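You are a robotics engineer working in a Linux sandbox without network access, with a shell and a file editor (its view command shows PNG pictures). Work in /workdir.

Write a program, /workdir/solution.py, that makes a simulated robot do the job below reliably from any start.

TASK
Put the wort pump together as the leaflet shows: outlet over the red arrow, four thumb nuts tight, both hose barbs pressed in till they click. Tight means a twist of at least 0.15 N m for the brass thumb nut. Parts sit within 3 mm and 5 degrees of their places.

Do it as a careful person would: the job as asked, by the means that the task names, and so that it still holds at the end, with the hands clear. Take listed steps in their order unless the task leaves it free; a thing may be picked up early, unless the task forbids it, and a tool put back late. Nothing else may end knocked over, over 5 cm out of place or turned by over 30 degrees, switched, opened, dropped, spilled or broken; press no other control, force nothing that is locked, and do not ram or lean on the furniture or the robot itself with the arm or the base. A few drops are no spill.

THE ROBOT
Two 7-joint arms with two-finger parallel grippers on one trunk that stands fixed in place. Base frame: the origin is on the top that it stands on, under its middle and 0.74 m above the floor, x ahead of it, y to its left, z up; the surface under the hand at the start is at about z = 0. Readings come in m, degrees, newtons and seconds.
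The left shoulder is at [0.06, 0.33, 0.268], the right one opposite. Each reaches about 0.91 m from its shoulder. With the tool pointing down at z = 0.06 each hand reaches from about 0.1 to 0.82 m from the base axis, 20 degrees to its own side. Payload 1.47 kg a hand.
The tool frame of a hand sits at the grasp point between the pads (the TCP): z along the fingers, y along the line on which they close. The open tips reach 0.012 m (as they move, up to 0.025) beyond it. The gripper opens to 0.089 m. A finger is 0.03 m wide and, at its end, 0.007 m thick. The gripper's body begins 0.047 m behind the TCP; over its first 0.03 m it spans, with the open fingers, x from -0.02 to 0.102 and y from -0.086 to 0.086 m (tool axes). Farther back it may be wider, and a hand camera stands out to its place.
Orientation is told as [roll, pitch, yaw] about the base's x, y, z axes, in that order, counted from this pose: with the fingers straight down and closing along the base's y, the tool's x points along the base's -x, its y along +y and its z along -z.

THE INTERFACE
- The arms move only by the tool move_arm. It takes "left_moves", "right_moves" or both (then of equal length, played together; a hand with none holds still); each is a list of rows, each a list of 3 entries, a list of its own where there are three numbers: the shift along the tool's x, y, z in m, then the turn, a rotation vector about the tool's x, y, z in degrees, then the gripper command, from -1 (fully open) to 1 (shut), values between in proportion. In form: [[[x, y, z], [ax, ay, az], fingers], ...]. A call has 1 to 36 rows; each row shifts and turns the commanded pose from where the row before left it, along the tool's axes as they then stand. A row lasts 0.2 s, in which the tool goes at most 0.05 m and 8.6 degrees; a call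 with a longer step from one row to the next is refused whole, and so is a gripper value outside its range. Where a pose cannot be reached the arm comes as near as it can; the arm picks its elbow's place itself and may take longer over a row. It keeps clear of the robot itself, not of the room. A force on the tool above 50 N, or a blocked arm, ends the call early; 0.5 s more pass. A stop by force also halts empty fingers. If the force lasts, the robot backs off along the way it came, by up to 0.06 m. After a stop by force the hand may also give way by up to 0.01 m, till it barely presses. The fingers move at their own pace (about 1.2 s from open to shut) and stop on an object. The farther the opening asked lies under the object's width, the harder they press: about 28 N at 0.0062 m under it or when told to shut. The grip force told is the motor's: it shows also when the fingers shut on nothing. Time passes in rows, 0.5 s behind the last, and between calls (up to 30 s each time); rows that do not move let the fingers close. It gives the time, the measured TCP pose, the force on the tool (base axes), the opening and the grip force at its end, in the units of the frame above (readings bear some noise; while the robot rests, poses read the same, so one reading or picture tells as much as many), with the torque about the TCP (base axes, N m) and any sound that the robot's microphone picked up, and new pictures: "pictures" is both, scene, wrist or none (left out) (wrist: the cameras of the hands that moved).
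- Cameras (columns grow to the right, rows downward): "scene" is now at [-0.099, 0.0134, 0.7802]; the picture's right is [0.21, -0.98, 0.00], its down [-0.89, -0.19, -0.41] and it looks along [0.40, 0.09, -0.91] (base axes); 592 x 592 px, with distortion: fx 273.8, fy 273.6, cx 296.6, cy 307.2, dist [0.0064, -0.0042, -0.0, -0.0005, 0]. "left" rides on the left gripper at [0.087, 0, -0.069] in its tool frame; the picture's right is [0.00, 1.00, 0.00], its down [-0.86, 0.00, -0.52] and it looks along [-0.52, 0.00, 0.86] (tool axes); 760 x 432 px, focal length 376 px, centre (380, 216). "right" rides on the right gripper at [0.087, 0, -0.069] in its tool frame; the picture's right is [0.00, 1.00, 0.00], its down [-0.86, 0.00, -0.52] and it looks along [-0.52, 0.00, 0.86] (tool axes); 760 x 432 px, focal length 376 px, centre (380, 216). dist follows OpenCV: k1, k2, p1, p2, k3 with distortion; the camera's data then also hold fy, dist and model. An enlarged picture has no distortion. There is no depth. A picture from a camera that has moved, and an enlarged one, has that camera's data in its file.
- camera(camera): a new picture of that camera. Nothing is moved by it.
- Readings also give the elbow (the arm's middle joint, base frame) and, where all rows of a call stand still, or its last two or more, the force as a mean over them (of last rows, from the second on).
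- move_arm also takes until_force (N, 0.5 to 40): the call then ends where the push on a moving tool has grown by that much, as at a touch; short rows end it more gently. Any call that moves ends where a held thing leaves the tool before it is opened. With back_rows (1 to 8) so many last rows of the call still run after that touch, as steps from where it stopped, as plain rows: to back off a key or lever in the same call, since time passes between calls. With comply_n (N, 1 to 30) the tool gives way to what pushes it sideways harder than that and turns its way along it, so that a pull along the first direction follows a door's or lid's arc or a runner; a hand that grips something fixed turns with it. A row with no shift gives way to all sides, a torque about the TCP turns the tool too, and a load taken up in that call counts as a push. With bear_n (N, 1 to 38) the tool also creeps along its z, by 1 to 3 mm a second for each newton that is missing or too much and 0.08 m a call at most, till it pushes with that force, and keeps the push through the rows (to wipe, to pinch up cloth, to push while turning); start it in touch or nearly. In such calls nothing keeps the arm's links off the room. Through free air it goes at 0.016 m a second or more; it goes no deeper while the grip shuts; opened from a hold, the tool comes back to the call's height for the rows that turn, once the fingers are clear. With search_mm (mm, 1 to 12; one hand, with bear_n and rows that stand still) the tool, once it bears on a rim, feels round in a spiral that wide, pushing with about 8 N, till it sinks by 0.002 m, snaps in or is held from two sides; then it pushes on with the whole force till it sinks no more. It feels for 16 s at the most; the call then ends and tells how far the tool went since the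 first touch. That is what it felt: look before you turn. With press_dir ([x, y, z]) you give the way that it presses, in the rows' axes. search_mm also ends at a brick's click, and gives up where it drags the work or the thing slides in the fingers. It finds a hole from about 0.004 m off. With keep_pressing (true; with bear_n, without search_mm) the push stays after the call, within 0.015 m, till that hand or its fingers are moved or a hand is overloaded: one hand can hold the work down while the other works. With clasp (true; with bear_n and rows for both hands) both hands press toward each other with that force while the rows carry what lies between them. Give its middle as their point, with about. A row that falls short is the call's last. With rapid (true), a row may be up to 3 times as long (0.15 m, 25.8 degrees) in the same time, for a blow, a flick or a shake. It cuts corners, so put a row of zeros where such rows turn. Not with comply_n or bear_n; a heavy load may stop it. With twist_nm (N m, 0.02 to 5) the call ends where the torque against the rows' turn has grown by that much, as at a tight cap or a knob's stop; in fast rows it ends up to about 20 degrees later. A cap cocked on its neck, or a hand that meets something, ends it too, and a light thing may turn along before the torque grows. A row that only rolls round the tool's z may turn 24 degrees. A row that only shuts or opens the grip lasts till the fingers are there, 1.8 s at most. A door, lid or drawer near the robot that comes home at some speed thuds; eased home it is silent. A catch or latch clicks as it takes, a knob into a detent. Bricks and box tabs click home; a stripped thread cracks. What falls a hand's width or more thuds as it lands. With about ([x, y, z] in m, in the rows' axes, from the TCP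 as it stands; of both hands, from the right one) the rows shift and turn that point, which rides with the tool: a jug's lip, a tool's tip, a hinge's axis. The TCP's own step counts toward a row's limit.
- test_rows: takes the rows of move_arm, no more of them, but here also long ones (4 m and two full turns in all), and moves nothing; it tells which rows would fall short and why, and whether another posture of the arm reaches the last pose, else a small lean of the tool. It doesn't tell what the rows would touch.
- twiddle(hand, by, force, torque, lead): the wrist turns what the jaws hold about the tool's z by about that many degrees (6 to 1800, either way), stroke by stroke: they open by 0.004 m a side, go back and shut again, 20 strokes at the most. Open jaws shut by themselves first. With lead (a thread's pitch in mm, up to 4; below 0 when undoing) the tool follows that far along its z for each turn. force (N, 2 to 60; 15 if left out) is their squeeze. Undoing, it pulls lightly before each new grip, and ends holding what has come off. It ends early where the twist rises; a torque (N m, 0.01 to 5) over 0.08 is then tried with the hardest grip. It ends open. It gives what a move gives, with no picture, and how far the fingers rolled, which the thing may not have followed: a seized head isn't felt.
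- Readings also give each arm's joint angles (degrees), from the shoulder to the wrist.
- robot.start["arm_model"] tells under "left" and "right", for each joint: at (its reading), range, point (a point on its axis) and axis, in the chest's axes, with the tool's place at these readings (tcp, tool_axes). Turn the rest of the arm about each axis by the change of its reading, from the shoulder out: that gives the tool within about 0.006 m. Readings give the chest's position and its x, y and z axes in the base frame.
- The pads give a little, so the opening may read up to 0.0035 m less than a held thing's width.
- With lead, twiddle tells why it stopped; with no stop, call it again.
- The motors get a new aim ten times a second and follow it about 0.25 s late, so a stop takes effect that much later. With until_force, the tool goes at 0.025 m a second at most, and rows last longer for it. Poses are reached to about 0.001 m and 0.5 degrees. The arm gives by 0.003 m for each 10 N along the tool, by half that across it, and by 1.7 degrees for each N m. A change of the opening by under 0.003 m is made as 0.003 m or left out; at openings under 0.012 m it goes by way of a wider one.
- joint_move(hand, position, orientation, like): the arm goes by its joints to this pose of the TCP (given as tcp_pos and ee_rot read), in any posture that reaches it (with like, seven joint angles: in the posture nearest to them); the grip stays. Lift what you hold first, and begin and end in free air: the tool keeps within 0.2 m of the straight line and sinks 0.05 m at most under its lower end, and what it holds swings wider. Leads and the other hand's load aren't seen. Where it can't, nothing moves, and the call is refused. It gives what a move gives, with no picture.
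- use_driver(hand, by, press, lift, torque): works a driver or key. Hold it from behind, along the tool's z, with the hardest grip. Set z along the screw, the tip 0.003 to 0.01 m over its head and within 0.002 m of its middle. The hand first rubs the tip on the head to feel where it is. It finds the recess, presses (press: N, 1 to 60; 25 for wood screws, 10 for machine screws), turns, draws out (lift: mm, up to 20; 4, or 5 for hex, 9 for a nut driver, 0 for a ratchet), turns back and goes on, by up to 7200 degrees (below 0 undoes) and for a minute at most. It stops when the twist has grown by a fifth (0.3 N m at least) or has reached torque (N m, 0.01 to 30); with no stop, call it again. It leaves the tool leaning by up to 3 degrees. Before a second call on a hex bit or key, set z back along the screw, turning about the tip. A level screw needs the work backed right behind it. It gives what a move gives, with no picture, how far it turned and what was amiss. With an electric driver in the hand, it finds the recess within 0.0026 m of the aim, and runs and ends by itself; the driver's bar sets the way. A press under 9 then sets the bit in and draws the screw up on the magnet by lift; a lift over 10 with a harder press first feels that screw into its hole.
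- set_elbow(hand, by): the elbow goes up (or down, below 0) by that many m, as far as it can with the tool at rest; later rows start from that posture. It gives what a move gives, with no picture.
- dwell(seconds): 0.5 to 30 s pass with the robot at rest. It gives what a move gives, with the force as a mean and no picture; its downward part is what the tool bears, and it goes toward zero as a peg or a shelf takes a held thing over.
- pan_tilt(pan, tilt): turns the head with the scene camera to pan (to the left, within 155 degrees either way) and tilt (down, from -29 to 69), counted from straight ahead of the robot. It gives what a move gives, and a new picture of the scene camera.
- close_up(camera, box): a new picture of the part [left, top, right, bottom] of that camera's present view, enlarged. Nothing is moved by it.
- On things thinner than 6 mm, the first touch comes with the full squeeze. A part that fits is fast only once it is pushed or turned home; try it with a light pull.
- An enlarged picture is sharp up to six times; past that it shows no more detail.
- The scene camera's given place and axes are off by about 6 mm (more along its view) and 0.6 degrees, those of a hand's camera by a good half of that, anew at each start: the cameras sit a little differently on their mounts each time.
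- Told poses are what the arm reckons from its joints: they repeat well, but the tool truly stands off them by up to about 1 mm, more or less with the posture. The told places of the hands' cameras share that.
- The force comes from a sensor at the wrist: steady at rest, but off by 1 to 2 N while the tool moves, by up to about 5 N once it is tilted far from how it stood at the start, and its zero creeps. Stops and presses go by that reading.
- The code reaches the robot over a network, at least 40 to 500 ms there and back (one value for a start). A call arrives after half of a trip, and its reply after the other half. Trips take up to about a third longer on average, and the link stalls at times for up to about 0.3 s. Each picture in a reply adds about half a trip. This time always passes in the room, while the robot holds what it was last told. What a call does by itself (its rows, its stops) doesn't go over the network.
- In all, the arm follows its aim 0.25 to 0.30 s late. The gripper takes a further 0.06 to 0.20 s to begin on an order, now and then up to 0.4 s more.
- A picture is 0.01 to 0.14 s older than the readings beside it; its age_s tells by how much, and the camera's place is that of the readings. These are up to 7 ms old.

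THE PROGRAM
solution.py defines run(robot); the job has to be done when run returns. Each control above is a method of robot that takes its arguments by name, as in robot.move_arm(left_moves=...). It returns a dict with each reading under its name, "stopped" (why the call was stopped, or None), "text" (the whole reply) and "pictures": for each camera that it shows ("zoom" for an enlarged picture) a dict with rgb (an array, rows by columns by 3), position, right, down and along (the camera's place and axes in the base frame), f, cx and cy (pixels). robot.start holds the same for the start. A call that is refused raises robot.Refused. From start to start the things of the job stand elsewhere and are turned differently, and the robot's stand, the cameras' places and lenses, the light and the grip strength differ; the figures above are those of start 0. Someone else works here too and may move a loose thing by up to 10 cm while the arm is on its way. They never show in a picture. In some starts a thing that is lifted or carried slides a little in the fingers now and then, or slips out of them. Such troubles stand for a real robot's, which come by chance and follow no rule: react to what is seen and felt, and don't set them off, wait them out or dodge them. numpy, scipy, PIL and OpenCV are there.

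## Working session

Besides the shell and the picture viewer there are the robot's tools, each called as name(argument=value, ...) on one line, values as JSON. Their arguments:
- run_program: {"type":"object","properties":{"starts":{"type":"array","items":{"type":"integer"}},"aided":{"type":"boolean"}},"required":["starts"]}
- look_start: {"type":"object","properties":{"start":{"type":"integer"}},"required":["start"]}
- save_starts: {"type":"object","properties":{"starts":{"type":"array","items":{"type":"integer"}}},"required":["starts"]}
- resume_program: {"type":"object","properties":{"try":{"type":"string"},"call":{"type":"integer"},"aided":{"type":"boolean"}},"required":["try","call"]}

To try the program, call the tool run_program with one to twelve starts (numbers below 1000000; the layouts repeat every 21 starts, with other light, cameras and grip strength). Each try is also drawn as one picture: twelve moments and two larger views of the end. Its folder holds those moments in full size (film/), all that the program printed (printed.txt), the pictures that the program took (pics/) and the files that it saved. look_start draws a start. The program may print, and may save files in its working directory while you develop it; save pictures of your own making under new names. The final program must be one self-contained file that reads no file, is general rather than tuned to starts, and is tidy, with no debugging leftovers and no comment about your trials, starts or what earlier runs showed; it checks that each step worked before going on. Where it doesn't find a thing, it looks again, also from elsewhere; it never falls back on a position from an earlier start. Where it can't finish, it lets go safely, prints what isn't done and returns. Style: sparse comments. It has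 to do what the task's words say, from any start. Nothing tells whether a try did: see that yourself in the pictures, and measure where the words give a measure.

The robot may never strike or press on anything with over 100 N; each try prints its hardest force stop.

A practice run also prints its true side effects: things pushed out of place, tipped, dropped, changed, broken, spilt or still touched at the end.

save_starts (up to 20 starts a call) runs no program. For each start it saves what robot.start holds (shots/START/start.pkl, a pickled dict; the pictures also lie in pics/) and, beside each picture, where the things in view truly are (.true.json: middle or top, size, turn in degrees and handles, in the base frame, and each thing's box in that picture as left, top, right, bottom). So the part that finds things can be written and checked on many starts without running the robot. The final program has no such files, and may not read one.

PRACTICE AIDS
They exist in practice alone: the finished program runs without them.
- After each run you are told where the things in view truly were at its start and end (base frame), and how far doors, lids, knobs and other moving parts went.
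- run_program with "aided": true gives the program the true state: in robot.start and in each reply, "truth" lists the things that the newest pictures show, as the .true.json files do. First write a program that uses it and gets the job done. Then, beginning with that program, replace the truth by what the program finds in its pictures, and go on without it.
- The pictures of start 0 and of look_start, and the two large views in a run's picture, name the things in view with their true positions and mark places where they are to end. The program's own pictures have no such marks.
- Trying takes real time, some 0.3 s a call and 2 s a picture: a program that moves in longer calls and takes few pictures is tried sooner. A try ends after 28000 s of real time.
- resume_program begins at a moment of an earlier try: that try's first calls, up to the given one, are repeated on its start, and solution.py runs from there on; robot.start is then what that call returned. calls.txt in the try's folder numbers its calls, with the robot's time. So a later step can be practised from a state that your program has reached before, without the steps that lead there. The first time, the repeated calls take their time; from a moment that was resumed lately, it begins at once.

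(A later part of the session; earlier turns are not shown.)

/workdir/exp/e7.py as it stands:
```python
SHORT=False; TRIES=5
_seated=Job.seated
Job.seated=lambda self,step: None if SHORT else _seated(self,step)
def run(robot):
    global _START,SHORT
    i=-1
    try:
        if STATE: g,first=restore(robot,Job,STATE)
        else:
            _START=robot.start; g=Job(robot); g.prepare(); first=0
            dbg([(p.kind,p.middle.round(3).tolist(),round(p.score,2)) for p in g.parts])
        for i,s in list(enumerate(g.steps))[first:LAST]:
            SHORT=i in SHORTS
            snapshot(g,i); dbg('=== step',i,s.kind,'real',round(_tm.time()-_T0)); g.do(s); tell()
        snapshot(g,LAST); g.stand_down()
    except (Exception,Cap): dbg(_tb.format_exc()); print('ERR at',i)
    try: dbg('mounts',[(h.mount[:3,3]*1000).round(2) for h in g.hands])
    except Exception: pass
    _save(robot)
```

run_program(starts=[105,106,108,109,110,111,112,113,114,115,116,117], aided=true)

```text
start 105: the program ran to its end; ended at 245 s after 134 calls; force stops 0; side effects: none; picture: runs/024_start105/film.png
truly, at the start (base frame, m): pump motor middle [0.255, 0.157, 0.065], turned 21.0 degrees; pump housing middle [0.437, 0.231, 0.025], turned 52.0 degrees; thrust washer middle [0.12, -0.106, 0.039], turned -135.0 degrees; impeller middle [0.332, 0.41, 0.012], turned -127.0 degrees; thrust washer middle [0.081, -0.067, 0.039], turned -135.0 degrees; housing seal middle [0.177, -0.007, 0.039], turned -135.0 degrees; pump cover middle [0.47, 0.421, 0.014], turned -136.0 degrees; stud sleeve middle [0.513, 0.133, 0.009], turned -30.0 degrees; stud sleeve middle [0.312, 0.335, 0.009], turned 160.0 degrees; stud sleeve middle [0.21, 0.283, 0.009], turned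 180.0 degrees; stud sleeve middle [0.654, 0.263, 0.009], turned -67.0 degrees; brass thumb nut middle [0.044, -0.171, 0.008], turned 159.0 degrees; brass thumb nut middle [0.347, 0.034, 0.008], turned 60.0 degrees; brass thumb nut middle [0.157, -0.244, 0.008], turned -118.0 degrees; brass thumb nut middle [-0.061, 0.092, 0.008], turned -137.0 degrees; blue hose barb middle [0.237, -0.164, 0.011], turned -10.0 degrees
truly, at the end (base frame, m): pump motor middle [0.255, 0.157, 0.065], turned 21.0 degrees; pump housing middle [0.268, 0.161, 0.091], turned 21.0 degrees; thrust washer middle [0.196, -0.061, 0.031], turned -132.0 degrees; impeller middle [0.332, 0.41, 0.012], turned -127.0 degrees; thrust washer middle [0.081, -0.067, 0.039], turned -137.0 degrees; housing seal middle [0.177, -0.007, 0.039], turned -135.0 degrees; stud sleeve middle [0.21, 0.283, 0.009], turned 180.0 degrees; brass thumb nut middle [0.044, -0.171, 0.008], turned 159.0 degrees; brass thumb nut middle [0.347, 0.034, 0.008], turned 60.0 degrees; brass thumb nut middle [0.157, -0.244, 0.008], turned -118.0 degrees; brass thumb nut middle [-0.061, 0.092, 0.008], turned -137.0 degrees; red hose barb middle [0.01, -0.127, 0.011], turned -31.0 degrees; pump parts board middle [0.17, -0.057, 0.021], turned -135.0 degrees; leaflet middle [0.526, -0.078, 0.133], turned -135.0 degrees
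Trying again: the housing lies otherwise than it seemed.
Trying again: the housing lies otherwise than it seemed.
Trying again: the left arm stopped: stopped (left hand): the held thing left the tool; the commanded pose is now the measured one.
Trying again: the washer has left the left hand.
Trying again: the jaws did not close on the washer.
Trying again: the washer lies otherwise than it seemed.
ERR at 2

start 106: the program ran to its end; ended at 554 s after 419 calls; force stops 0; side effects: none; picture: runs/024_start106/film.png
truly, at the start (base frame, m): pump motor middle [0.264, 0.145, 0.065], turned -137.0 degrees; pump housing middle [0.49, 0.215, 0.025], turned -101.0 degrees; ceramic shaft middle [0.16, -0.139, 0.028], turned -134.0 degrees; thrust washer middle [0.12, -0.101, 0.039], turned -134.0 degrees; impeller middle [0.286, 0.365, 0.012], turned 160.0 degrees; thrust washer middle [0.08, -0.063, 0.039], turned -134.0 degrees; housing seal middle [0.175, -0.001, 0.039], turned -134.0 degrees; pump cover middle [0.516, 0.447, 0.014], turned -148.0 degrees; stud sleeve middle [0.152, 0.16, 0.009], turned 114.0 degrees; stud sleeve middle [0.413, 0.116, 0.009], turned -86.0 degrees; stud sleeve middle [0.357, 0.493, 0.009], turned -169.0 degrees; stud sleeve middle [0.656, 0.388, 0.009], turned -171.0 degrees; brass thumb nut middle [0.113, 0.129, 0.008], turned 6.0 degrees; brass thumb nut middle [0.274, -0.201, 0.008], turned 145.0 degrees; brass thumb nut middle [0.001, -0.157, 0.008], turned -6.0 degrees; brass thumb nut middle [0.026, 0.109, 0.008], turned -31.0 degrees
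truly, at the end (base frame, m): pump motor middle [0.264, 0.145, 0.065], turned -137.0 degrees; pump housing middle [0.253, 0.135, 0.091], turned -137.0 degrees; pump cover middle [0.264, 0.145, 0.126], turned 133.0 degrees; stud sleeve middle [0.266, 0.193, 0.103], turned 67.0 degrees; stud sleeve middle [0.216, 0.146, 0.103], turned 157.0 degrees; brass thumb nut middle [0.277, 0.184, 0.131], turned -49.0 degrees; brass thumb nut middle [0.263, 0.097, 0.133], turned -59.0 degrees; brass thumb nut middle [0.001, -0.157, 0.008], turned -6.0 degrees; brass thumb nut middle [0.026, 0.109, 0.008], turned -31.0 degrees; blue hose barb middle [0.354, 0.094, 0.011], turned 80.0 degrees; red hose barb middle [0.384, 0.016, 0.011], turned 21.0 degrees; pump parts board middle [0.168, -0.051, 0.021], turned -134.0 degrees; leaflet middle [0.526, -0.057, 0.133], turned -135.0 degrees
Trying again: the jaws did not close on the seal.
Trying again: no free way for the right arm.
Trying again: no free way for the right arm.
Trying again: the nut has left the right hand.
Trying again: the right hand did not get where it should: stopped in row 14 (right hand): the force on the tool changed by as much as was asked; the commanded pose now lies on the row's line, as far along as the tool got.
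Trying again: the jaws did not close on the nut.
Trying again: the jaws did not close on the nut.
Trying again: the right hand did not get where it should: stopped in row 6 (right hand): the force on the tool changed by as much as was asked; the commanded pose now lies on the row's line, as far along as the tool got.
Trying again: the right hand did not get where it should: stopped in row 6 (right hand): the force on the tool changed by as much as was asked; the commanded pose now lies on the row's line, as far along as the tool got.
ERR at 12

start 108: the program ran to its end; ended at 434 s after 248 calls; force stops 0; side effects: none; picture: runs/024_start108/film.png
truly, at the start (base frame, m): pump motor middle [0.341, -0.031, 0.065], turned 164.0 degrees; pump housing middle [0.231, 0.249, 0.025], turned 128.0 degrees; ceramic shaft middle [0.492, -0.444, 0.028], turned -91.0 degrees; thrust washer middle [0.437, -0.443, 0.039], turned -91.0 degrees; impeller middle [0.112, 0.094, 0.012], turned 27.0 degrees; thrust washer middle [0.382, -0.443, 0.039], turned -91.0 degrees; housing seal middle [0.408, -0.333, 0.039], turned -91.0 degrees; pump cover middle [0.463, 0.247, 0.014], turned 93.0 degrees; stud sleeve middle [0.343, -0.186, 0.009], turned -168.0 degrees; stud sleeve middle [0.164, -0.002, 0.009], turned 90.0 degrees; stud sleeve middle [0.225, -0.167, 0.009], turned 90.0 degrees; stud sleeve middle [0.462, -0.153, 0.009], turned -95.0 degrees; brass thumb nut middle [0.486, -0.542, 0.008], turned -83.0 degrees; brass thumb nut middle [0.622, -0.31, 0.008], turned 39.0 degrees; brass thumb nut middle [0.382, -0.165, 0.008], turned -94.0 degrees; blue hose barb middle [0.288, -0.355, 0.011], turned -52.0 degrees
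truly, at the end (base frame, m): pump motor middle [0.341, -0.031, 0.065], turned 164.0 degrees; pump housing middle [0.327, -0.027, 0.091], turned 165.0 degrees; ceramic shaft middle [0.341, -0.031, 0.093], turned -60.0 degrees; thrust washer middle [0.341, -0.031, 0.08], turned -91.0 degrees; thrust washer middle [0.342, -0.031, 0.108], turned -38.0 degrees; housing seal middle [0.341, -0.031, 0.109], turned -1.0 degrees; pump cover middle [0.463, 0.247, 0.014], turned 93.0 degrees; stud sleeve middle [0.383, -0.008, 0.103], turned -133.0 degrees; stud sleeve middle [0.224, 0.004, 0.009], turned 77.0 degrees; stud sleeve middle [0.225, -0.167, 0.009], turned 90.0 degrees; stud sleeve middle [0.299, -0.055, 0.103], turned -20.0 degrees; brass thumb nut middle [0.486, -0.542, 0.008], turned -83.0 degrees; brass thumb nut middle [0.622, -0.31, 0.008], turned 39.0 degrees; brass thumb nut middle [0.382, -0.165, 0.008], turned -94.0 degrees; blue hose barb middle [0.288, -0.355, 0.011], turned -52.0 degrees; red hose barb middle [0.478, -0.215, 0.011], turned 90.0 degrees
Trying again: the jaws did not close on the sleeve.
Trying again: the sleeve is no longer there.
Trying again: the right hand did not get where it should: stopped in row 5 (right hand): the force on the tool changed by as much as was asked; the commanded pose now lies on the row's line, as far along as the tool got.
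Trying again: the right hand did not get where it should: stopped in row 5 (right hand): the force on the tool changed by as much as was asked; the commanded pose now lies on the row's line, as far along as the tool got.
ERR at 8

start 109: the program ran to its end; ended at 221 s after 127 calls; force stops 0; side effects: none; picture: runs/024_start109/film.png
truly, at the start (base frame, m): pump motor middle [0.206, 0.21, 0.065], turned 136.0 degrees; pump housing middle [0.461, 0.087, 0.025], turned -138.0 degrees; ceramic shaft middle [0.156, -0.22, 0.028], turned -137.0 degrees; thrust washer middle [0.119, -0.18, 0.039], turned -137.0 degrees; impeller middle [0.325, 0.124, 0.012], turned -163.0 degrees; thrust washer middle [0.081, -0.14, 0.039], turned -137.0 degrees; housing seal middle [0.179, -0.083, 0.039], turned -137.0 degrees; pump cover middle [0.69, 0.196, 0.014], turned -156.0 degrees; stud sleeve middle [0.438, 0.276, 0.009], turned 121.0 degrees; stud sleeve middle [0.337, 0.447, 0.009], turned 144.0 degrees; stud sleeve middle [0.54, 0.178, 0.009], turned 20.0 degrees; stud sleeve middle [0.39, 0.321, 0.009], turned -126.0 degrees; brass thumb nut middle [0.235, 0.032, 0.008], turned -110.0 degrees; brass thumb nut middle [0.147, 0.08, 0.008], turned 69.0 degrees; brass thumb nut middle [0.282, -0.017, 0.008], turned 5.0 degrees; brass thumb nut middle [0.076, 0.207, 0.008], turned -109.0 degrees
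truly, at the end (base frame, m): pump motor middle [0.206, 0.21, 0.065], turned 136.0 degrees; pump housing middle [0.194, 0.22, 0.091], turned 136.0 degrees; ceramic shaft middle [0.205, 0.21, 0.093], turned 2.0 degrees; thrust washer middle [0.118, -0.176, 0.039], turned -138.0 degrees; impeller middle [0.325, 0.124, 0.012], turned -163.0 degrees; thrust washer middle [0.081, -0.137, 0.039], turned -143.0 degrees; housing seal middle [0.179, -0.081, 0.039], turned -138.0 degrees; pump cover middle [0.69, 0.196, 0.014], turned -156.0 degrees; stud sleeve middle [0.438, 0.276, 0.009], turned 121.0 degrees; stud sleeve middle [0.337, 0.447, 0.009], turned 144.0 degrees; stud sleeve middle [0.54, 0.178, 0.009], turned 20.0 degrees; stud sleeve middle [0.39, 0.321, 0.009], turned -126.0 degrees; brass thumb nut middle [0.235, 0.032, 0.008], turned -110.0 degrees; brass thumb nut middle [0.147, 0.08, 0.008], turned 69.0 degrees; brass thumb nut middle [0.282, -0.017, 0.008], turned 5.0 degrees; brass thumb nut middle [0.076, 0.207, 0.008], turned -109.0 degrees
Trying again: the jaws did not close on the washer.
Trying again: the jaws did not close on the washer.
Trying again: the jaws did not close on the washer.
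Trying again: the jaws did not close on the washer.
ERR at 2

start 110: the program ran to its end; ended at 897 s after 634 calls; force stops 0; side effects: wp nut3 is still touched; picture: runs/024_start110/film.png
truly, at the start (base frame, m): pump motor middle [0.186, -0.087, 0.065], turned 51.0 degrees; pump housing middle [0.4, -0.013, 0.025], turned -19.0 degrees; ceramic shaft middle [0.465, -0.44, 0.028], turned -90.0 degrees; thrust washer middle [0.41, -0.44, 0.039], turned -90.0 degrees; impeller middle [0.275, 0.235, 0.012], turned 146.0 degrees; thrust washer middle [0.355, -0.44, 0.039], turned -90.0 degrees; housing seal middle [0.38, -0.33, 0.039], turned -90.0 degrees; pump cover middle [0.459, 0.323, 0.014], turned 98.0 degrees; stud sleeve middle [0.436, 0.163, 0.009], turned -47.0 degrees; stud sleeve middle [0.448, 0.245, 0.009], turned -57.0 degrees; stud sleeve middle [0.343, 0.156, 0.009], turned -178.0 degrees; stud sleeve middle [0.509, 0.045, 0.009], turned -136.0 degrees; brass thumb nut middle [0.285, 0.126, 0.008], turned -67.0 degrees; brass thumb nut middle [0.414, -0.221, 0.008], turned 141.0 degrees; brass thumb nut middle [0.382, -0.134, 0.008], turned 54.0 degrees; brass thumb nut middle [0.577, -0.442, 0.008], turned -77.0 degrees
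truly, at the end (base frame, m): pump motor middle [0.185, -0.087, 0.065], turned 51.0 degrees; pump housing middle [0.195, -0.076, 0.091], turned 51.0 degrees; ceramic shaft middle [0.186, -0.088, 0.093], turned -51.0 degrees; thrust washer middle [0.187, -0.088, 0.108], turned 0.0 degrees; pump cover middle [0.185, -0.088, 0.126], turned 51.0 degrees; brass thumb nut middle [0.19, -0.135, 0.133], turned -54.0 degrees; brass thumb nut middle [0.233, -0.082, 0.133], turned -149.0 degrees; brass thumb nut middle [0.18, -0.04, 0.133], turned 167.0 degrees; brass thumb nut middle [0.137, -0.092, 0.128], turned -27.0 degrees; blue hose barb middle [0.328, -0.535, 0.011], turned -82.0 degrees; red hose barb middle [0.512, -0.378, 0.011], turned -118.0 degrees; pump parts board middle [0.41, -0.37, 0.021], turned -90.0 degrees
Trying again: the shaft is no longer there.
Trying again: the sleeve is no longer there.
Trying again: the sleeve does not look as it should.
Trying again: the cover does not go down to its seat.
Trying again: the cover does not go down to its seat.
Trying again: the nut is no longer there.
Trying again: the nut is no longer there.
Trying again: the nut is no longer there.
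ERR at 14

start 111: the program ran to its end; ended at 186 s after 116 calls; force stops 0; side effects: none; picture: runs/024_start111/film.png
truly, at the start (base frame, m): pump motor middle [0.21, 0.164, 0.065], turned -132.0 degrees; pump housing middle [0.32, 0.437, 0.025], turned -130.0 degrees; thrust washer middle [0.103, -0.136, 0.039], turned -130.0 degrees; impeller middle [0.27, 0.042, 0.012], turned 139.0 degrees; thrust washer middle [0.061, -0.1, 0.039], turned -130.0 degrees; housing seal middle [0.151, -0.033, 0.039], turned -130.0 degrees; pump cover middle [0.502, 0.34, 0.014], turned 75.0 degrees; stud sleeve middle [0.044, 0.135, 0.009], turned 87.0 degrees; stud sleeve middle [0.466, 0.236, 0.009], turned -18.0 degrees; stud sleeve middle [0.351, 0.204, 0.009], turned -60.0 degrees; stud sleeve middle [0.39, 0.194, 0.009], turned 145.0 degrees; brass thumb nut middle [0.026, 0.228, 0.008], turned 41.0 degrees; brass thumb nut middle [-0.028, -0.184, 0.008], turned 42.0 degrees; brass thumb nut middle [0.173, -0.291, 0.008], turned -103.0 degrees; blue hose barb middle [0.088, 0.116, 0.011], turned 28.0 degrees; red hose barb middle [0.316, -0.018, 0.011], turned -148.0 degrees
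truly, at the end (base frame, m): pump motor middle [0.21, 0.164, 0.065], turned -132.0 degrees; pump housing middle [0.203, 0.157, 0.133], turned -129.0 degrees; ceramic shaft middle [0.213, 0.168, 0.135], turned -152.0 degrees; thrust washer middle [0.103, -0.136, 0.039], turned -130.0 degrees; impeller middle [0.27, 0.042, 0.012], turned 139.0 degrees; thrust washer middle [0.061, -0.1, 0.039], turned -130.0 degrees; housing seal middle [0.151, -0.033, 0.039], turned -130.0 degrees; pump cover middle [0.502, 0.34, 0.014], turned 75.0 degrees; stud sleeve middle [0.044, 0.135, 0.009], turned 87.0 degrees; stud sleeve middle [0.466, 0.236, 0.009], turned -18.0 degrees; stud sleeve middle [0.351, 0.204, 0.009], turned -60.0 degrees; stud sleeve middle [0.39, 0.194, 0.009], turned 145.0 degrees; brass thumb nut middle [0.026, 0.228, 0.008], turned 41.0 degrees; brass thumb nut middle [-0.028, -0.184, 0.008], turned 42.0 degrees; brass thumb nut middle [-0.097, -0.037, 0.008], turned -20.0 degrees; brass thumb nut middle [0.173, -0.291, 0.008], turned -103.0 degrees
Trying again: the pump is not where it was.
Trying again: the pump is not where it was.
Trying again: the pump is not where it was.
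Trying again: the pump is not where it was.
ERR at 1

start 112: the program ran to its end; ended at 529 s after 304 calls; force stops 0; side effects: none; picture: runs/024_start112/film.png
truly, at the start (base frame, m): pump motor middle [0.297, 0.105, 0.065], turned -142.0 degrees; pump housing middle [0.441, 0.212, 0.025], turned 169.0 degrees; thrust washer middle [0.085, -0.141, 0.039], turned -135.0 degrees; impeller middle [0.561, 0.252, 0.012], turned -148.0 degrees; thrust washer middle [0.046, -0.103, 0.039], turned -135.0 degrees; housing seal middle [0.141, -0.042, 0.039], turned -135.0 degrees; pump cover middle [0.51, 0.367, 0.014], turned -73.0 degrees; stud sleeve middle [0.203, 0.196, 0.009], turned 145.0 degrees; stud sleeve middle [0.331, 0.343, 0.009], turned 89.0 degrees; brass thumb nut middle [0.413, 0.076, 0.008], turned 127.0 degrees; brass thumb nut middle [0.26, -0.132, 0.008], turned -52.0 degrees; brass thumb nut middle [0.103, 0.241, 0.008], turned 114.0 degrees; brass thumb nut middle [-0.036, -0.115, 0.008], turned 88.0 degrees; blue hose barb middle [0.103, -0.246, 0.011], turned -30.0 degrees; red hose barb middle [0.213, 0.049, 0.011], turned -149.0 degrees; leaflet middle [0.54, -0.018, 0.133], turned -135.0 degrees
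truly, at the end (base frame, m): pump motor middle [0.297, 0.105, 0.065], turned -142.0 degrees; pump housing middle [0.285, 0.097, 0.091], turned -142.0 degrees; ceramic shaft middle [0.296, 0.106, 0.093], turned -119.0 degrees; impeller middle [0.296, 0.106, 0.094], turned 175.0 degrees; thrust washer middle [0.296, 0.106, 0.108], turned -85.0 degrees; housing seal middle [0.296, 0.106, 0.109], turned -82.0 degrees; pump cover middle [0.51, 0.367, 0.014], turned -73.0 degrees; stud sleeve middle [0.291, 0.058, 0.103], turned -132.0 degrees; stud sleeve middle [0.249, 0.112, 0.103], turned -108.0 degrees; stud sleeve middle [0.345, 0.099, 0.103], turned 16.0 degrees; stud sleeve middle [0.303, 0.153, 0.103], turned 103.0 degrees; brass thumb nut middle [0.413, 0.076, 0.008], turned 127.0 degrees; brass thumb nut middle [0.26, -0.132, 0.008], turned -52.0 degrees; brass thumb nut middle [0.103, 0.241, 0.008], turned 114.0 degrees; brass thumb nut middle [-0.036, -0.115, 0.008], turned 88.0 degrees; blue hose barb middle [0.103, -0.246, 0.011], turned -30.0 degrees
Trying again: the right arm stopped: stopped (right hand): the held thing left the tool; the commanded pose is now the measured one.
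Trying again: the housing has left the right hand.
Trying again: the impeller has left the left hand.
Trying again: the left arm stopped: stopped (left hand): the held thing left the tool; the commanded pose is now the measured one.
Trying again: the jaws did not close on the washer.
Trying again: unsupported operand type(s) for *: 'NoneType' and 'float'.
Trying again: unsupported operand type(s) for *: 'NoneType' and 'float'.
Trying again: unsupported operand type(s) for *: 'NoneType' and 'float'.
Trying again: unsupported operand type(s) for *: 'NoneType' and 'float'.
ERR at 10

start 113: the program ran to its end; ended at 870 s after 515 calls; force stops 0; side effects: none; picture: runs/024_start113/film.png
truly, at the start (base frame, m): pump motor middle [0.353, 0.082, 0.065], turned -33.0 degrees; pump housing middle [0.494, 0.203, 0.025], turned -136.0 degrees; thrust washer middle [0.126, -0.154, 0.039], turned -135.0 degrees; impeller middle [0.239, 0.169, 0.012], turned -37.0 degrees; thrust washer middle [0.087, -0.115, 0.039], turned -135.0 degrees; housing seal middle [0.183, -0.055, 0.039], turned -135.0 degrees; pump cover middle [0.66, 0.269, 0.014], turned 8.0 degrees; stud sleeve middle [0.637, 0.392, 0.009], turned 42.0 degrees; stud sleeve middle [0.377, 0.315, 0.009], turned 98.0 degrees; stud sleeve middle [0.471, 0.428, 0.009], turned 101.0 degrees; stud sleeve middle [0.429, 0.276, 0.009], turned -32.0 degrees; brass thumb nut middle [0.176, 0.14, 0.008], turned 35.0 degrees; brass thumb nut middle [0.125, 0.254, 0.008], turned -146.0 degrees; brass thumb nut middle [0.333, -0.058, 0.008], turned -73.0 degrees; brass thumb nut middle [0.13, 0.071, 0.008], turned -60.0 degrees; blue hose barb middle [0.24, -0.244, 0.011], turned -38.0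 degrees
truly, at the end (base frame, m): pump motor middle [0.353, 0.082, 0.065], turned -33.0 degrees; pump housing middle [0.365, 0.073, 0.091], turned -33.0 degrees; pump cover middle [0.353, 0.082, 0.126], turned -33.0 degrees; brass thumb nut middle [0.363, 0.035, 0.133], turned 127.0 degrees; brass thumb nut middle [0.125, 0.254, 0.008], turned -146.0 degrees; brass thumb nut middle [0.4, 0.092, 0.133], turned 50.0 degrees; brass thumb nut middle [0.306, 0.072, 0.133], turned 78.0 degrees; blue hose barb middle [0.202, -0.291, 0.011], turned 51.0 degrees; red hose barb middle [0.27, 0.0, 0.011], turned 17.0 degrees; pump parts board middle [0.175, -0.105, 0.021], turned -135.0 degrees
Trying again: the pump is not where it was.
Trying again: the jaws did not close on the washer.
Trying again: the jaws did not close on the washer.
Trying again: the jaws did not close on the seal.
Trying again: the jaws did not close on the seal.
Trying again: the left arm stopped: stopped (left hand): the held thing left the tool; the commanded pose is now the measured one.
Trying again: the seal has left the left hand.
Trying again: the sleeve is no longer there.
Trying again: the left hand did not get where it should: None.
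Trying again: the left hand did not get where it should: None.
Trying again: the right hand did not get where it should: None.
Trying again: the right hand did not get where it should: None.
ERR at 14

start 114: the program ran to its end; ended at 366 s after 268 calls; force stops 0; side effects: none; picture: runs/024_start114/film.png
truly, at the start (base frame, m): pump motor middle [0.281, -0.061, 0.065], turned -27.0 degrees; pump housing middle [0.463, -0.133, 0.025], turned -106.0 degrees; ceramic shaft middle [0.454, -0.462, 0.028], turned -92.0 degrees; thrust washer middle [0.399, -0.459, 0.039], turned -92.0 degrees; impeller middle [0.327, 0.081, 0.012], turned -124.0 degrees; thrust washer middle [0.344, -0.457, 0.039], turned -92.0 degrees; housing seal middle [0.374, -0.348, 0.039], turned -92.0 degrees; pump cover middle [0.364, 0.321, 0.014], turned 14.0 degrees; stud sleeve middle [0.27, -0.257, 0.009], turned -114.0 degrees; stud sleeve middle [0.399, 0.227, 0.009], turned 135.0 degrees; stud sleeve middle [0.544, 0.157, 0.009], turned -71.0 degrees; stud sleeve middle [0.141, 0.127, 0.009], turned 109.0 degrees; brass thumb nut middle [0.134, -0.16, 0.008], turned -179.0 degrees; brass thumb nut middle [0.207, -0.233, 0.008], turned 42.0 degrees; brass thumb nut middle [0.414, -0.233, 0.008], turned -52.0 degrees; brass thumb nut middle [0.275, -0.514, 0.008], turned 167.0 degrees
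truly, at the end (base frame, m): pump motor middle [0.281, -0.061, 0.065], turned -27.0 degrees; pump housing middle [0.268, -0.054, 0.091], turned 153.0 degrees; ceramic shaft middle [0.281, -0.061, 0.093], turned -90.0 degrees; impeller middle [0.281, -0.06, 0.094], turned -104.0 degrees; thrust washer middle [0.281, -0.061, 0.108], turned -110.0 degrees; housing seal middle [0.282, -0.06, 0.109], turned -51.0 degrees; pump cover middle [0.364, 0.321, 0.014], turned 14.0 degrees; stud sleeve middle [0.267, -0.015, 0.103], turned -66.0 degrees; stud sleeve middle [0.236, -0.075, 0.103], turned 82.0 degrees; stud sleeve middle [0.296, -0.106, 0.103], turned -53.0 degrees; stud sleeve middle [0.327, -0.046, 0.103], turned -8.0 degrees; brass thumb nut middle [0.134, -0.16, 0.008], turned -179.0 degrees; brass thumb nut middle [0.207, -0.233, 0.008], turned 42.0 degrees; brass thumb nut middle [0.414, -0.233, 0.008], turned -52.0 degrees; brass thumb nut middle [0.275, -0.514, 0.008], turned 167.0 degrees; blue hose barb middle [0.508, -0.419, 0.011], turned 57.0 degrees
Trying again: the housing lies otherwise than it seemed.
Trying again: the seal has left the right hand.
Trying again: unsupported operand type(s) for *: 'NoneType' and 'float'.
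Trying again: unsupported operand type(s) for *: 'NoneType' and 'float'.
Trying again: unsupported operand type(s) for *: 'NoneType' and 'float'.
Trying again: unsupported operand type(s) for *: 'NoneType' and 'float'.
ERR at 10

start 115: the program ran to its end; ended at 429 s after 227 calls; force stops 0; side effects: none; picture: runs/024_start115/film.png
truly, at the start (base frame, m): pump motor middle [0.256, 0.083, 0.065], turned -112.0 degrees; pump housing middle [0.626, 0.206, 0.025], turned -149.0 degrees; thrust washer middle [0.12, -0.177, 0.039], turned -135.0 degrees; impeller middle [0.064, 0.101, 0.012], turned -78.0 degrees; thrust washer middle [0.081, -0.138, 0.039], turned -135.0 degrees; housing seal middle [0.177, -0.078, 0.039], turned -135.0 degrees; pump cover middle [0.42, 0.296, 0.014], turned -175.0 degrees; stud sleeve middle [0.545, 0.346, 0.009], turned -48.0 degrees; stud sleeve middle [0.386, -0.018, 0.009], turned 46.0 degrees; stud sleeve middle [0.116, 0.024, 0.009], turned 50.0 degrees; stud sleeve middle [0.344, 0.242, 0.009], turned -42.0 degrees; brass thumb nut middle [0.415, 0.025, 0.008], turned 129.0 degrees; brass thumb nut middle [0.164, 0.17, 0.008], turned 129.0 degrees; brass thumb nut middle [-0.032, -0.14, 0.008], turned 111.0 degrees; brass thumb nut middle [0.082, -0.24, 0.008], turned -92.0 degrees; blue hose barb middle [0.298, -0.094, 0.011], turned -46.0 degrees
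truly, at the end (base frame, m): pump motor middle [0.256, 0.083, 0.065], turned -112.0 degrees; pump housing middle [0.251, 0.068, 0.091], turned -112.0 degrees; thrust washer middle [0.12, -0.179, 0.039], turned -146.0 degrees; impeller middle [0.257, 0.081, 0.095], turned -122.0 degrees; housing seal middle [0.176, -0.079, 0.039], turned -135.0 degrees; pump cover middle [0.42, 0.296, 0.014], turned -175.0 degrees; stud sleeve middle [0.116, 0.024, 0.009], turned 50.0 degrees; stud sleeve middle [0.344, 0.242, 0.009], turned -42.0 degrees; brass thumb nut middle [0.164, 0.17, 0.008], turned 129.0 degrees; brass thumb nut middle [-0.032, -0.14, 0.008], turned 111.0 degrees; brass thumb nut middle [0.082, -0.24, 0.008], turned -92.0 degrees; blue hose barb middle [0.298, -0.094, 0.011], turned -46.0 degrees; red hose barb middle [0.045, -0.178, 0.011], turned 109.0 degrees; pump parts board middle [0.169, -0.129, 0.021], turned -135.0 degrees; leaflet middle [0.517, -0.143, 0.133], turned -135.0 degrees
Trying again: the left arm stopped: stopped (left hand): the held thing left the tool; the commanded pose is now the measured one.
Trying again: the housing has left the left hand.
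Trying again: the jaws did not close on the impeller.
Trying again: the impeller is no longer there.
Trying again: the jaws did not close on the washer.
Trying again: the jaws did not close on the washer.
Trying again: the jaws did not close on the washer.
Trying again: the jaws did not close on the washer.
ERR at 4

start 116: the program ran to its end; ended at 787 s after 609 calls; force stops 0; side effects: none; picture: runs/024_start116/film.png
truly, at the start (base frame, m): pump motor middle [0.282, 0.092, 0.065], turned -144.0 degrees; pump housing middle [0.421, 0.439, 0.025], turned 118.0 degrees; thrust washer middle [0.093, -0.176, 0.039], turned -136.0 degrees; impeller middle [0.313, 0.231, 0.012], turned 134.0 degrees; thrust washer middle [0.055, -0.136, 0.039], turned -136.0 degrees; housing seal middle [0.152, -0.078, 0.039], turned -136.0 degrees; pump cover middle [0.691, 0.287, 0.014], turned -69.0 degrees; stud sleeve middle [0.485, 0.222, 0.009], turned -87.0 degrees; stud sleeve middle [0.483, 0.286, 0.009], turned 0.0 degrees; stud sleeve middle [0.272, 0.265, 0.009], turned -170.0 degrees; stud sleeve middle [0.436, 0.144, 0.009], turned 141.0 degrees; brass thumb nut middle [0.233, 0.242, 0.008], turned 68.0 degrees; brass thumb nut middle [0.105, 0.062, 0.008], turned -98.0 degrees; brass thumb nut middle [0.182, 0.286, 0.008], turned 88.0 degrees; brass thumb nut middle [0.176, -0.311, 0.008], turned 109.0 degrees; blue hose barb middle [0.206, -0.222, 0.011], turned -124.0 degrees
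truly, at the end (base frame, m): pump motor middle [0.282, 0.092, 0.065], turned -144.0 degrees; pump housing middle [0.271, 0.083, 0.091], turned -143.0 degrees; pump cover middle [0.283, 0.092, 0.126], turned -54.0 degrees; stud sleeve middle [0.29, 0.139, 0.103], turned -156.0 degrees; stud sleeve middle [0.33, 0.084, 0.103], turned 151.0 degrees; brass thumb nut middle [0.275, 0.045, 0.133], turned 126.0 degrees; brass thumb nut middle [0.29, 0.14, 0.133], turned -20.0 degrees; brass thumb nut middle [0.235, 0.1, 0.133], turned -169.0 degrees; brass thumb nut middle [0.33, 0.085, 0.128], turned 50.0 degrees; blue hose barb middle [0.206, -0.222, 0.011], turned -124.0 degrees; red hose barb middle [0.232, -0.257, 0.011], turned 17.0 degrees; pump parts board middle [0.143, -0.131, 0.021], turned -136.0 degrees; leaflet middle [0.525, -0.044, 0.133], turned -138.0 degrees
Trying again: the jaws did not close on the washer.
Trying again: the jaws did not close on the washer.
Trying again: the jaws did not close on the washer.
Trying again: no way to take the blue barb.
Trying again: no way to take the blue barb.
Trying again: no way to take the blue barb.
Trying again: no way to take the blue barb.
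ERR at 15

start 117: the program ran to its end; ended at 283 s after 150 calls; force stops 0; side effects: none; picture: runs/024_start117/film.png
truly, at the start (base frame, m): pump motor middle [0.266, 0.118, 0.065], turned 143.0 degrees; pump housing middle [0.471, 0.167, 0.025], turned -165.0 degrees; thrust washer middle [0.086, -0.179, 0.039], turned -133.0 degrees; impeller middle [0.712, 0.076, 0.012], turned -173.0 degrees; thrust washer middle [0.046, -0.142, 0.039], turned -133.0 degrees; housing seal middle [0.139, -0.078, 0.039], turned -133.0 degrees; pump cover middle [0.516, 0.345, 0.014], turned -118.0 degrees; stud sleeve middle [0.287, 0.24, 0.009], turned 75.0 degrees; stud sleeve middle [0.413, 0.049, 0.009], turned 145.0 degrees; stud sleeve middle [0.373, 0.377, 0.009], turned -154.0 degrees; stud sleeve middle [0.32, 0.282, 0.009], turned -31.0 degrees; brass thumb nut middle [0.226, 0.011, 0.008], turned -125.0 degrees; brass thumb nut middle [-0.088, -0.046, 0.008], turned 58.0 degrees; brass thumb nut middle [0.198, -0.242, 0.008], turned 39.0 degrees; brass thumb nut middle [0.097, 0.088, 0.008], turned -145.0 degrees; blue hose barb middle [0.178, 0.206, 0.011], turned 96.0 degrees
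truly, at the end (base frame, m): pump motor middle [0.266, 0.118, 0.065], turned 143.0 degrees; pump housing middle [0.254, 0.127, 0.091], turned 143.0 degrees; ceramic shaft middle [0.266, 0.118, 0.093], turned -138.0 degrees; thrust washer middle [0.153, -0.077, 0.036], turned 68.0 degrees; housing seal middle [0.139, -0.078, 0.039], turned -133.0 degrees; pump cover middle [0.516, 0.345, 0.014], turned -118.0 degrees; stud sleeve middle [0.287, 0.24, 0.009], turned 75.0 degrees; stud sleeve middle [0.413, 0.049, 0.009], turned 145.0 degrees; stud sleeve middle [0.373, 0.377, 0.009], turned -154.0 degrees; stud sleeve middle [0.32, 0.282, 0.009], turned -31.0 degrees; brass thumb nut middle [0.226, 0.011, 0.008], turned -125.0 degrees; brass thumb nut middle [-0.088, -0.046, 0.008], turned 58.0 degrees; brass thumb nut middle [0.198, -0.242, 0.008], turned 39.0 degrees; brass thumb nut middle [0.097, 0.088, 0.008], turned -145.0 degrees; blue hose barb middle [0.178, 0.206, 0.011], turned 96.0 degrees; red hose barb middle [0.339, -0.079, 0.011], turned 81.0 degrees
Trying again: 'NoneType' object has no attribute 'failures'.
Trying again: the left arm stopped: stopped (left hand): the held thing left the tool; the commanded pose is now the measured one.
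Trying again: the left arm stopped: stopped (left hand): the held thing left the tool; the commanded pose is now the measured one.
Trying again: the washer has left the left hand.
ERR at 2
```

```bash
cd /workdir; ls; wc -l src/*.py exp/dev.py exp/e7.py
```

```text
build.py
exp
mont.py
o.sh
pics
runs
shots
solution.py
src
start0
tr.py
   145 src/10_kin.py
   213 src/20_shapes.py
   137 src/30_space.py
   221 src/40_vision.py
   142 src/45_detect.py
   259 src/50_rig.py
   217 src/60_world.py
   224 src/70_plan.py
   137 src/80_handle.py
   294 src/90_job.py
    56 exp/dev.py
    19 exp/e7.py
  2064 total
```

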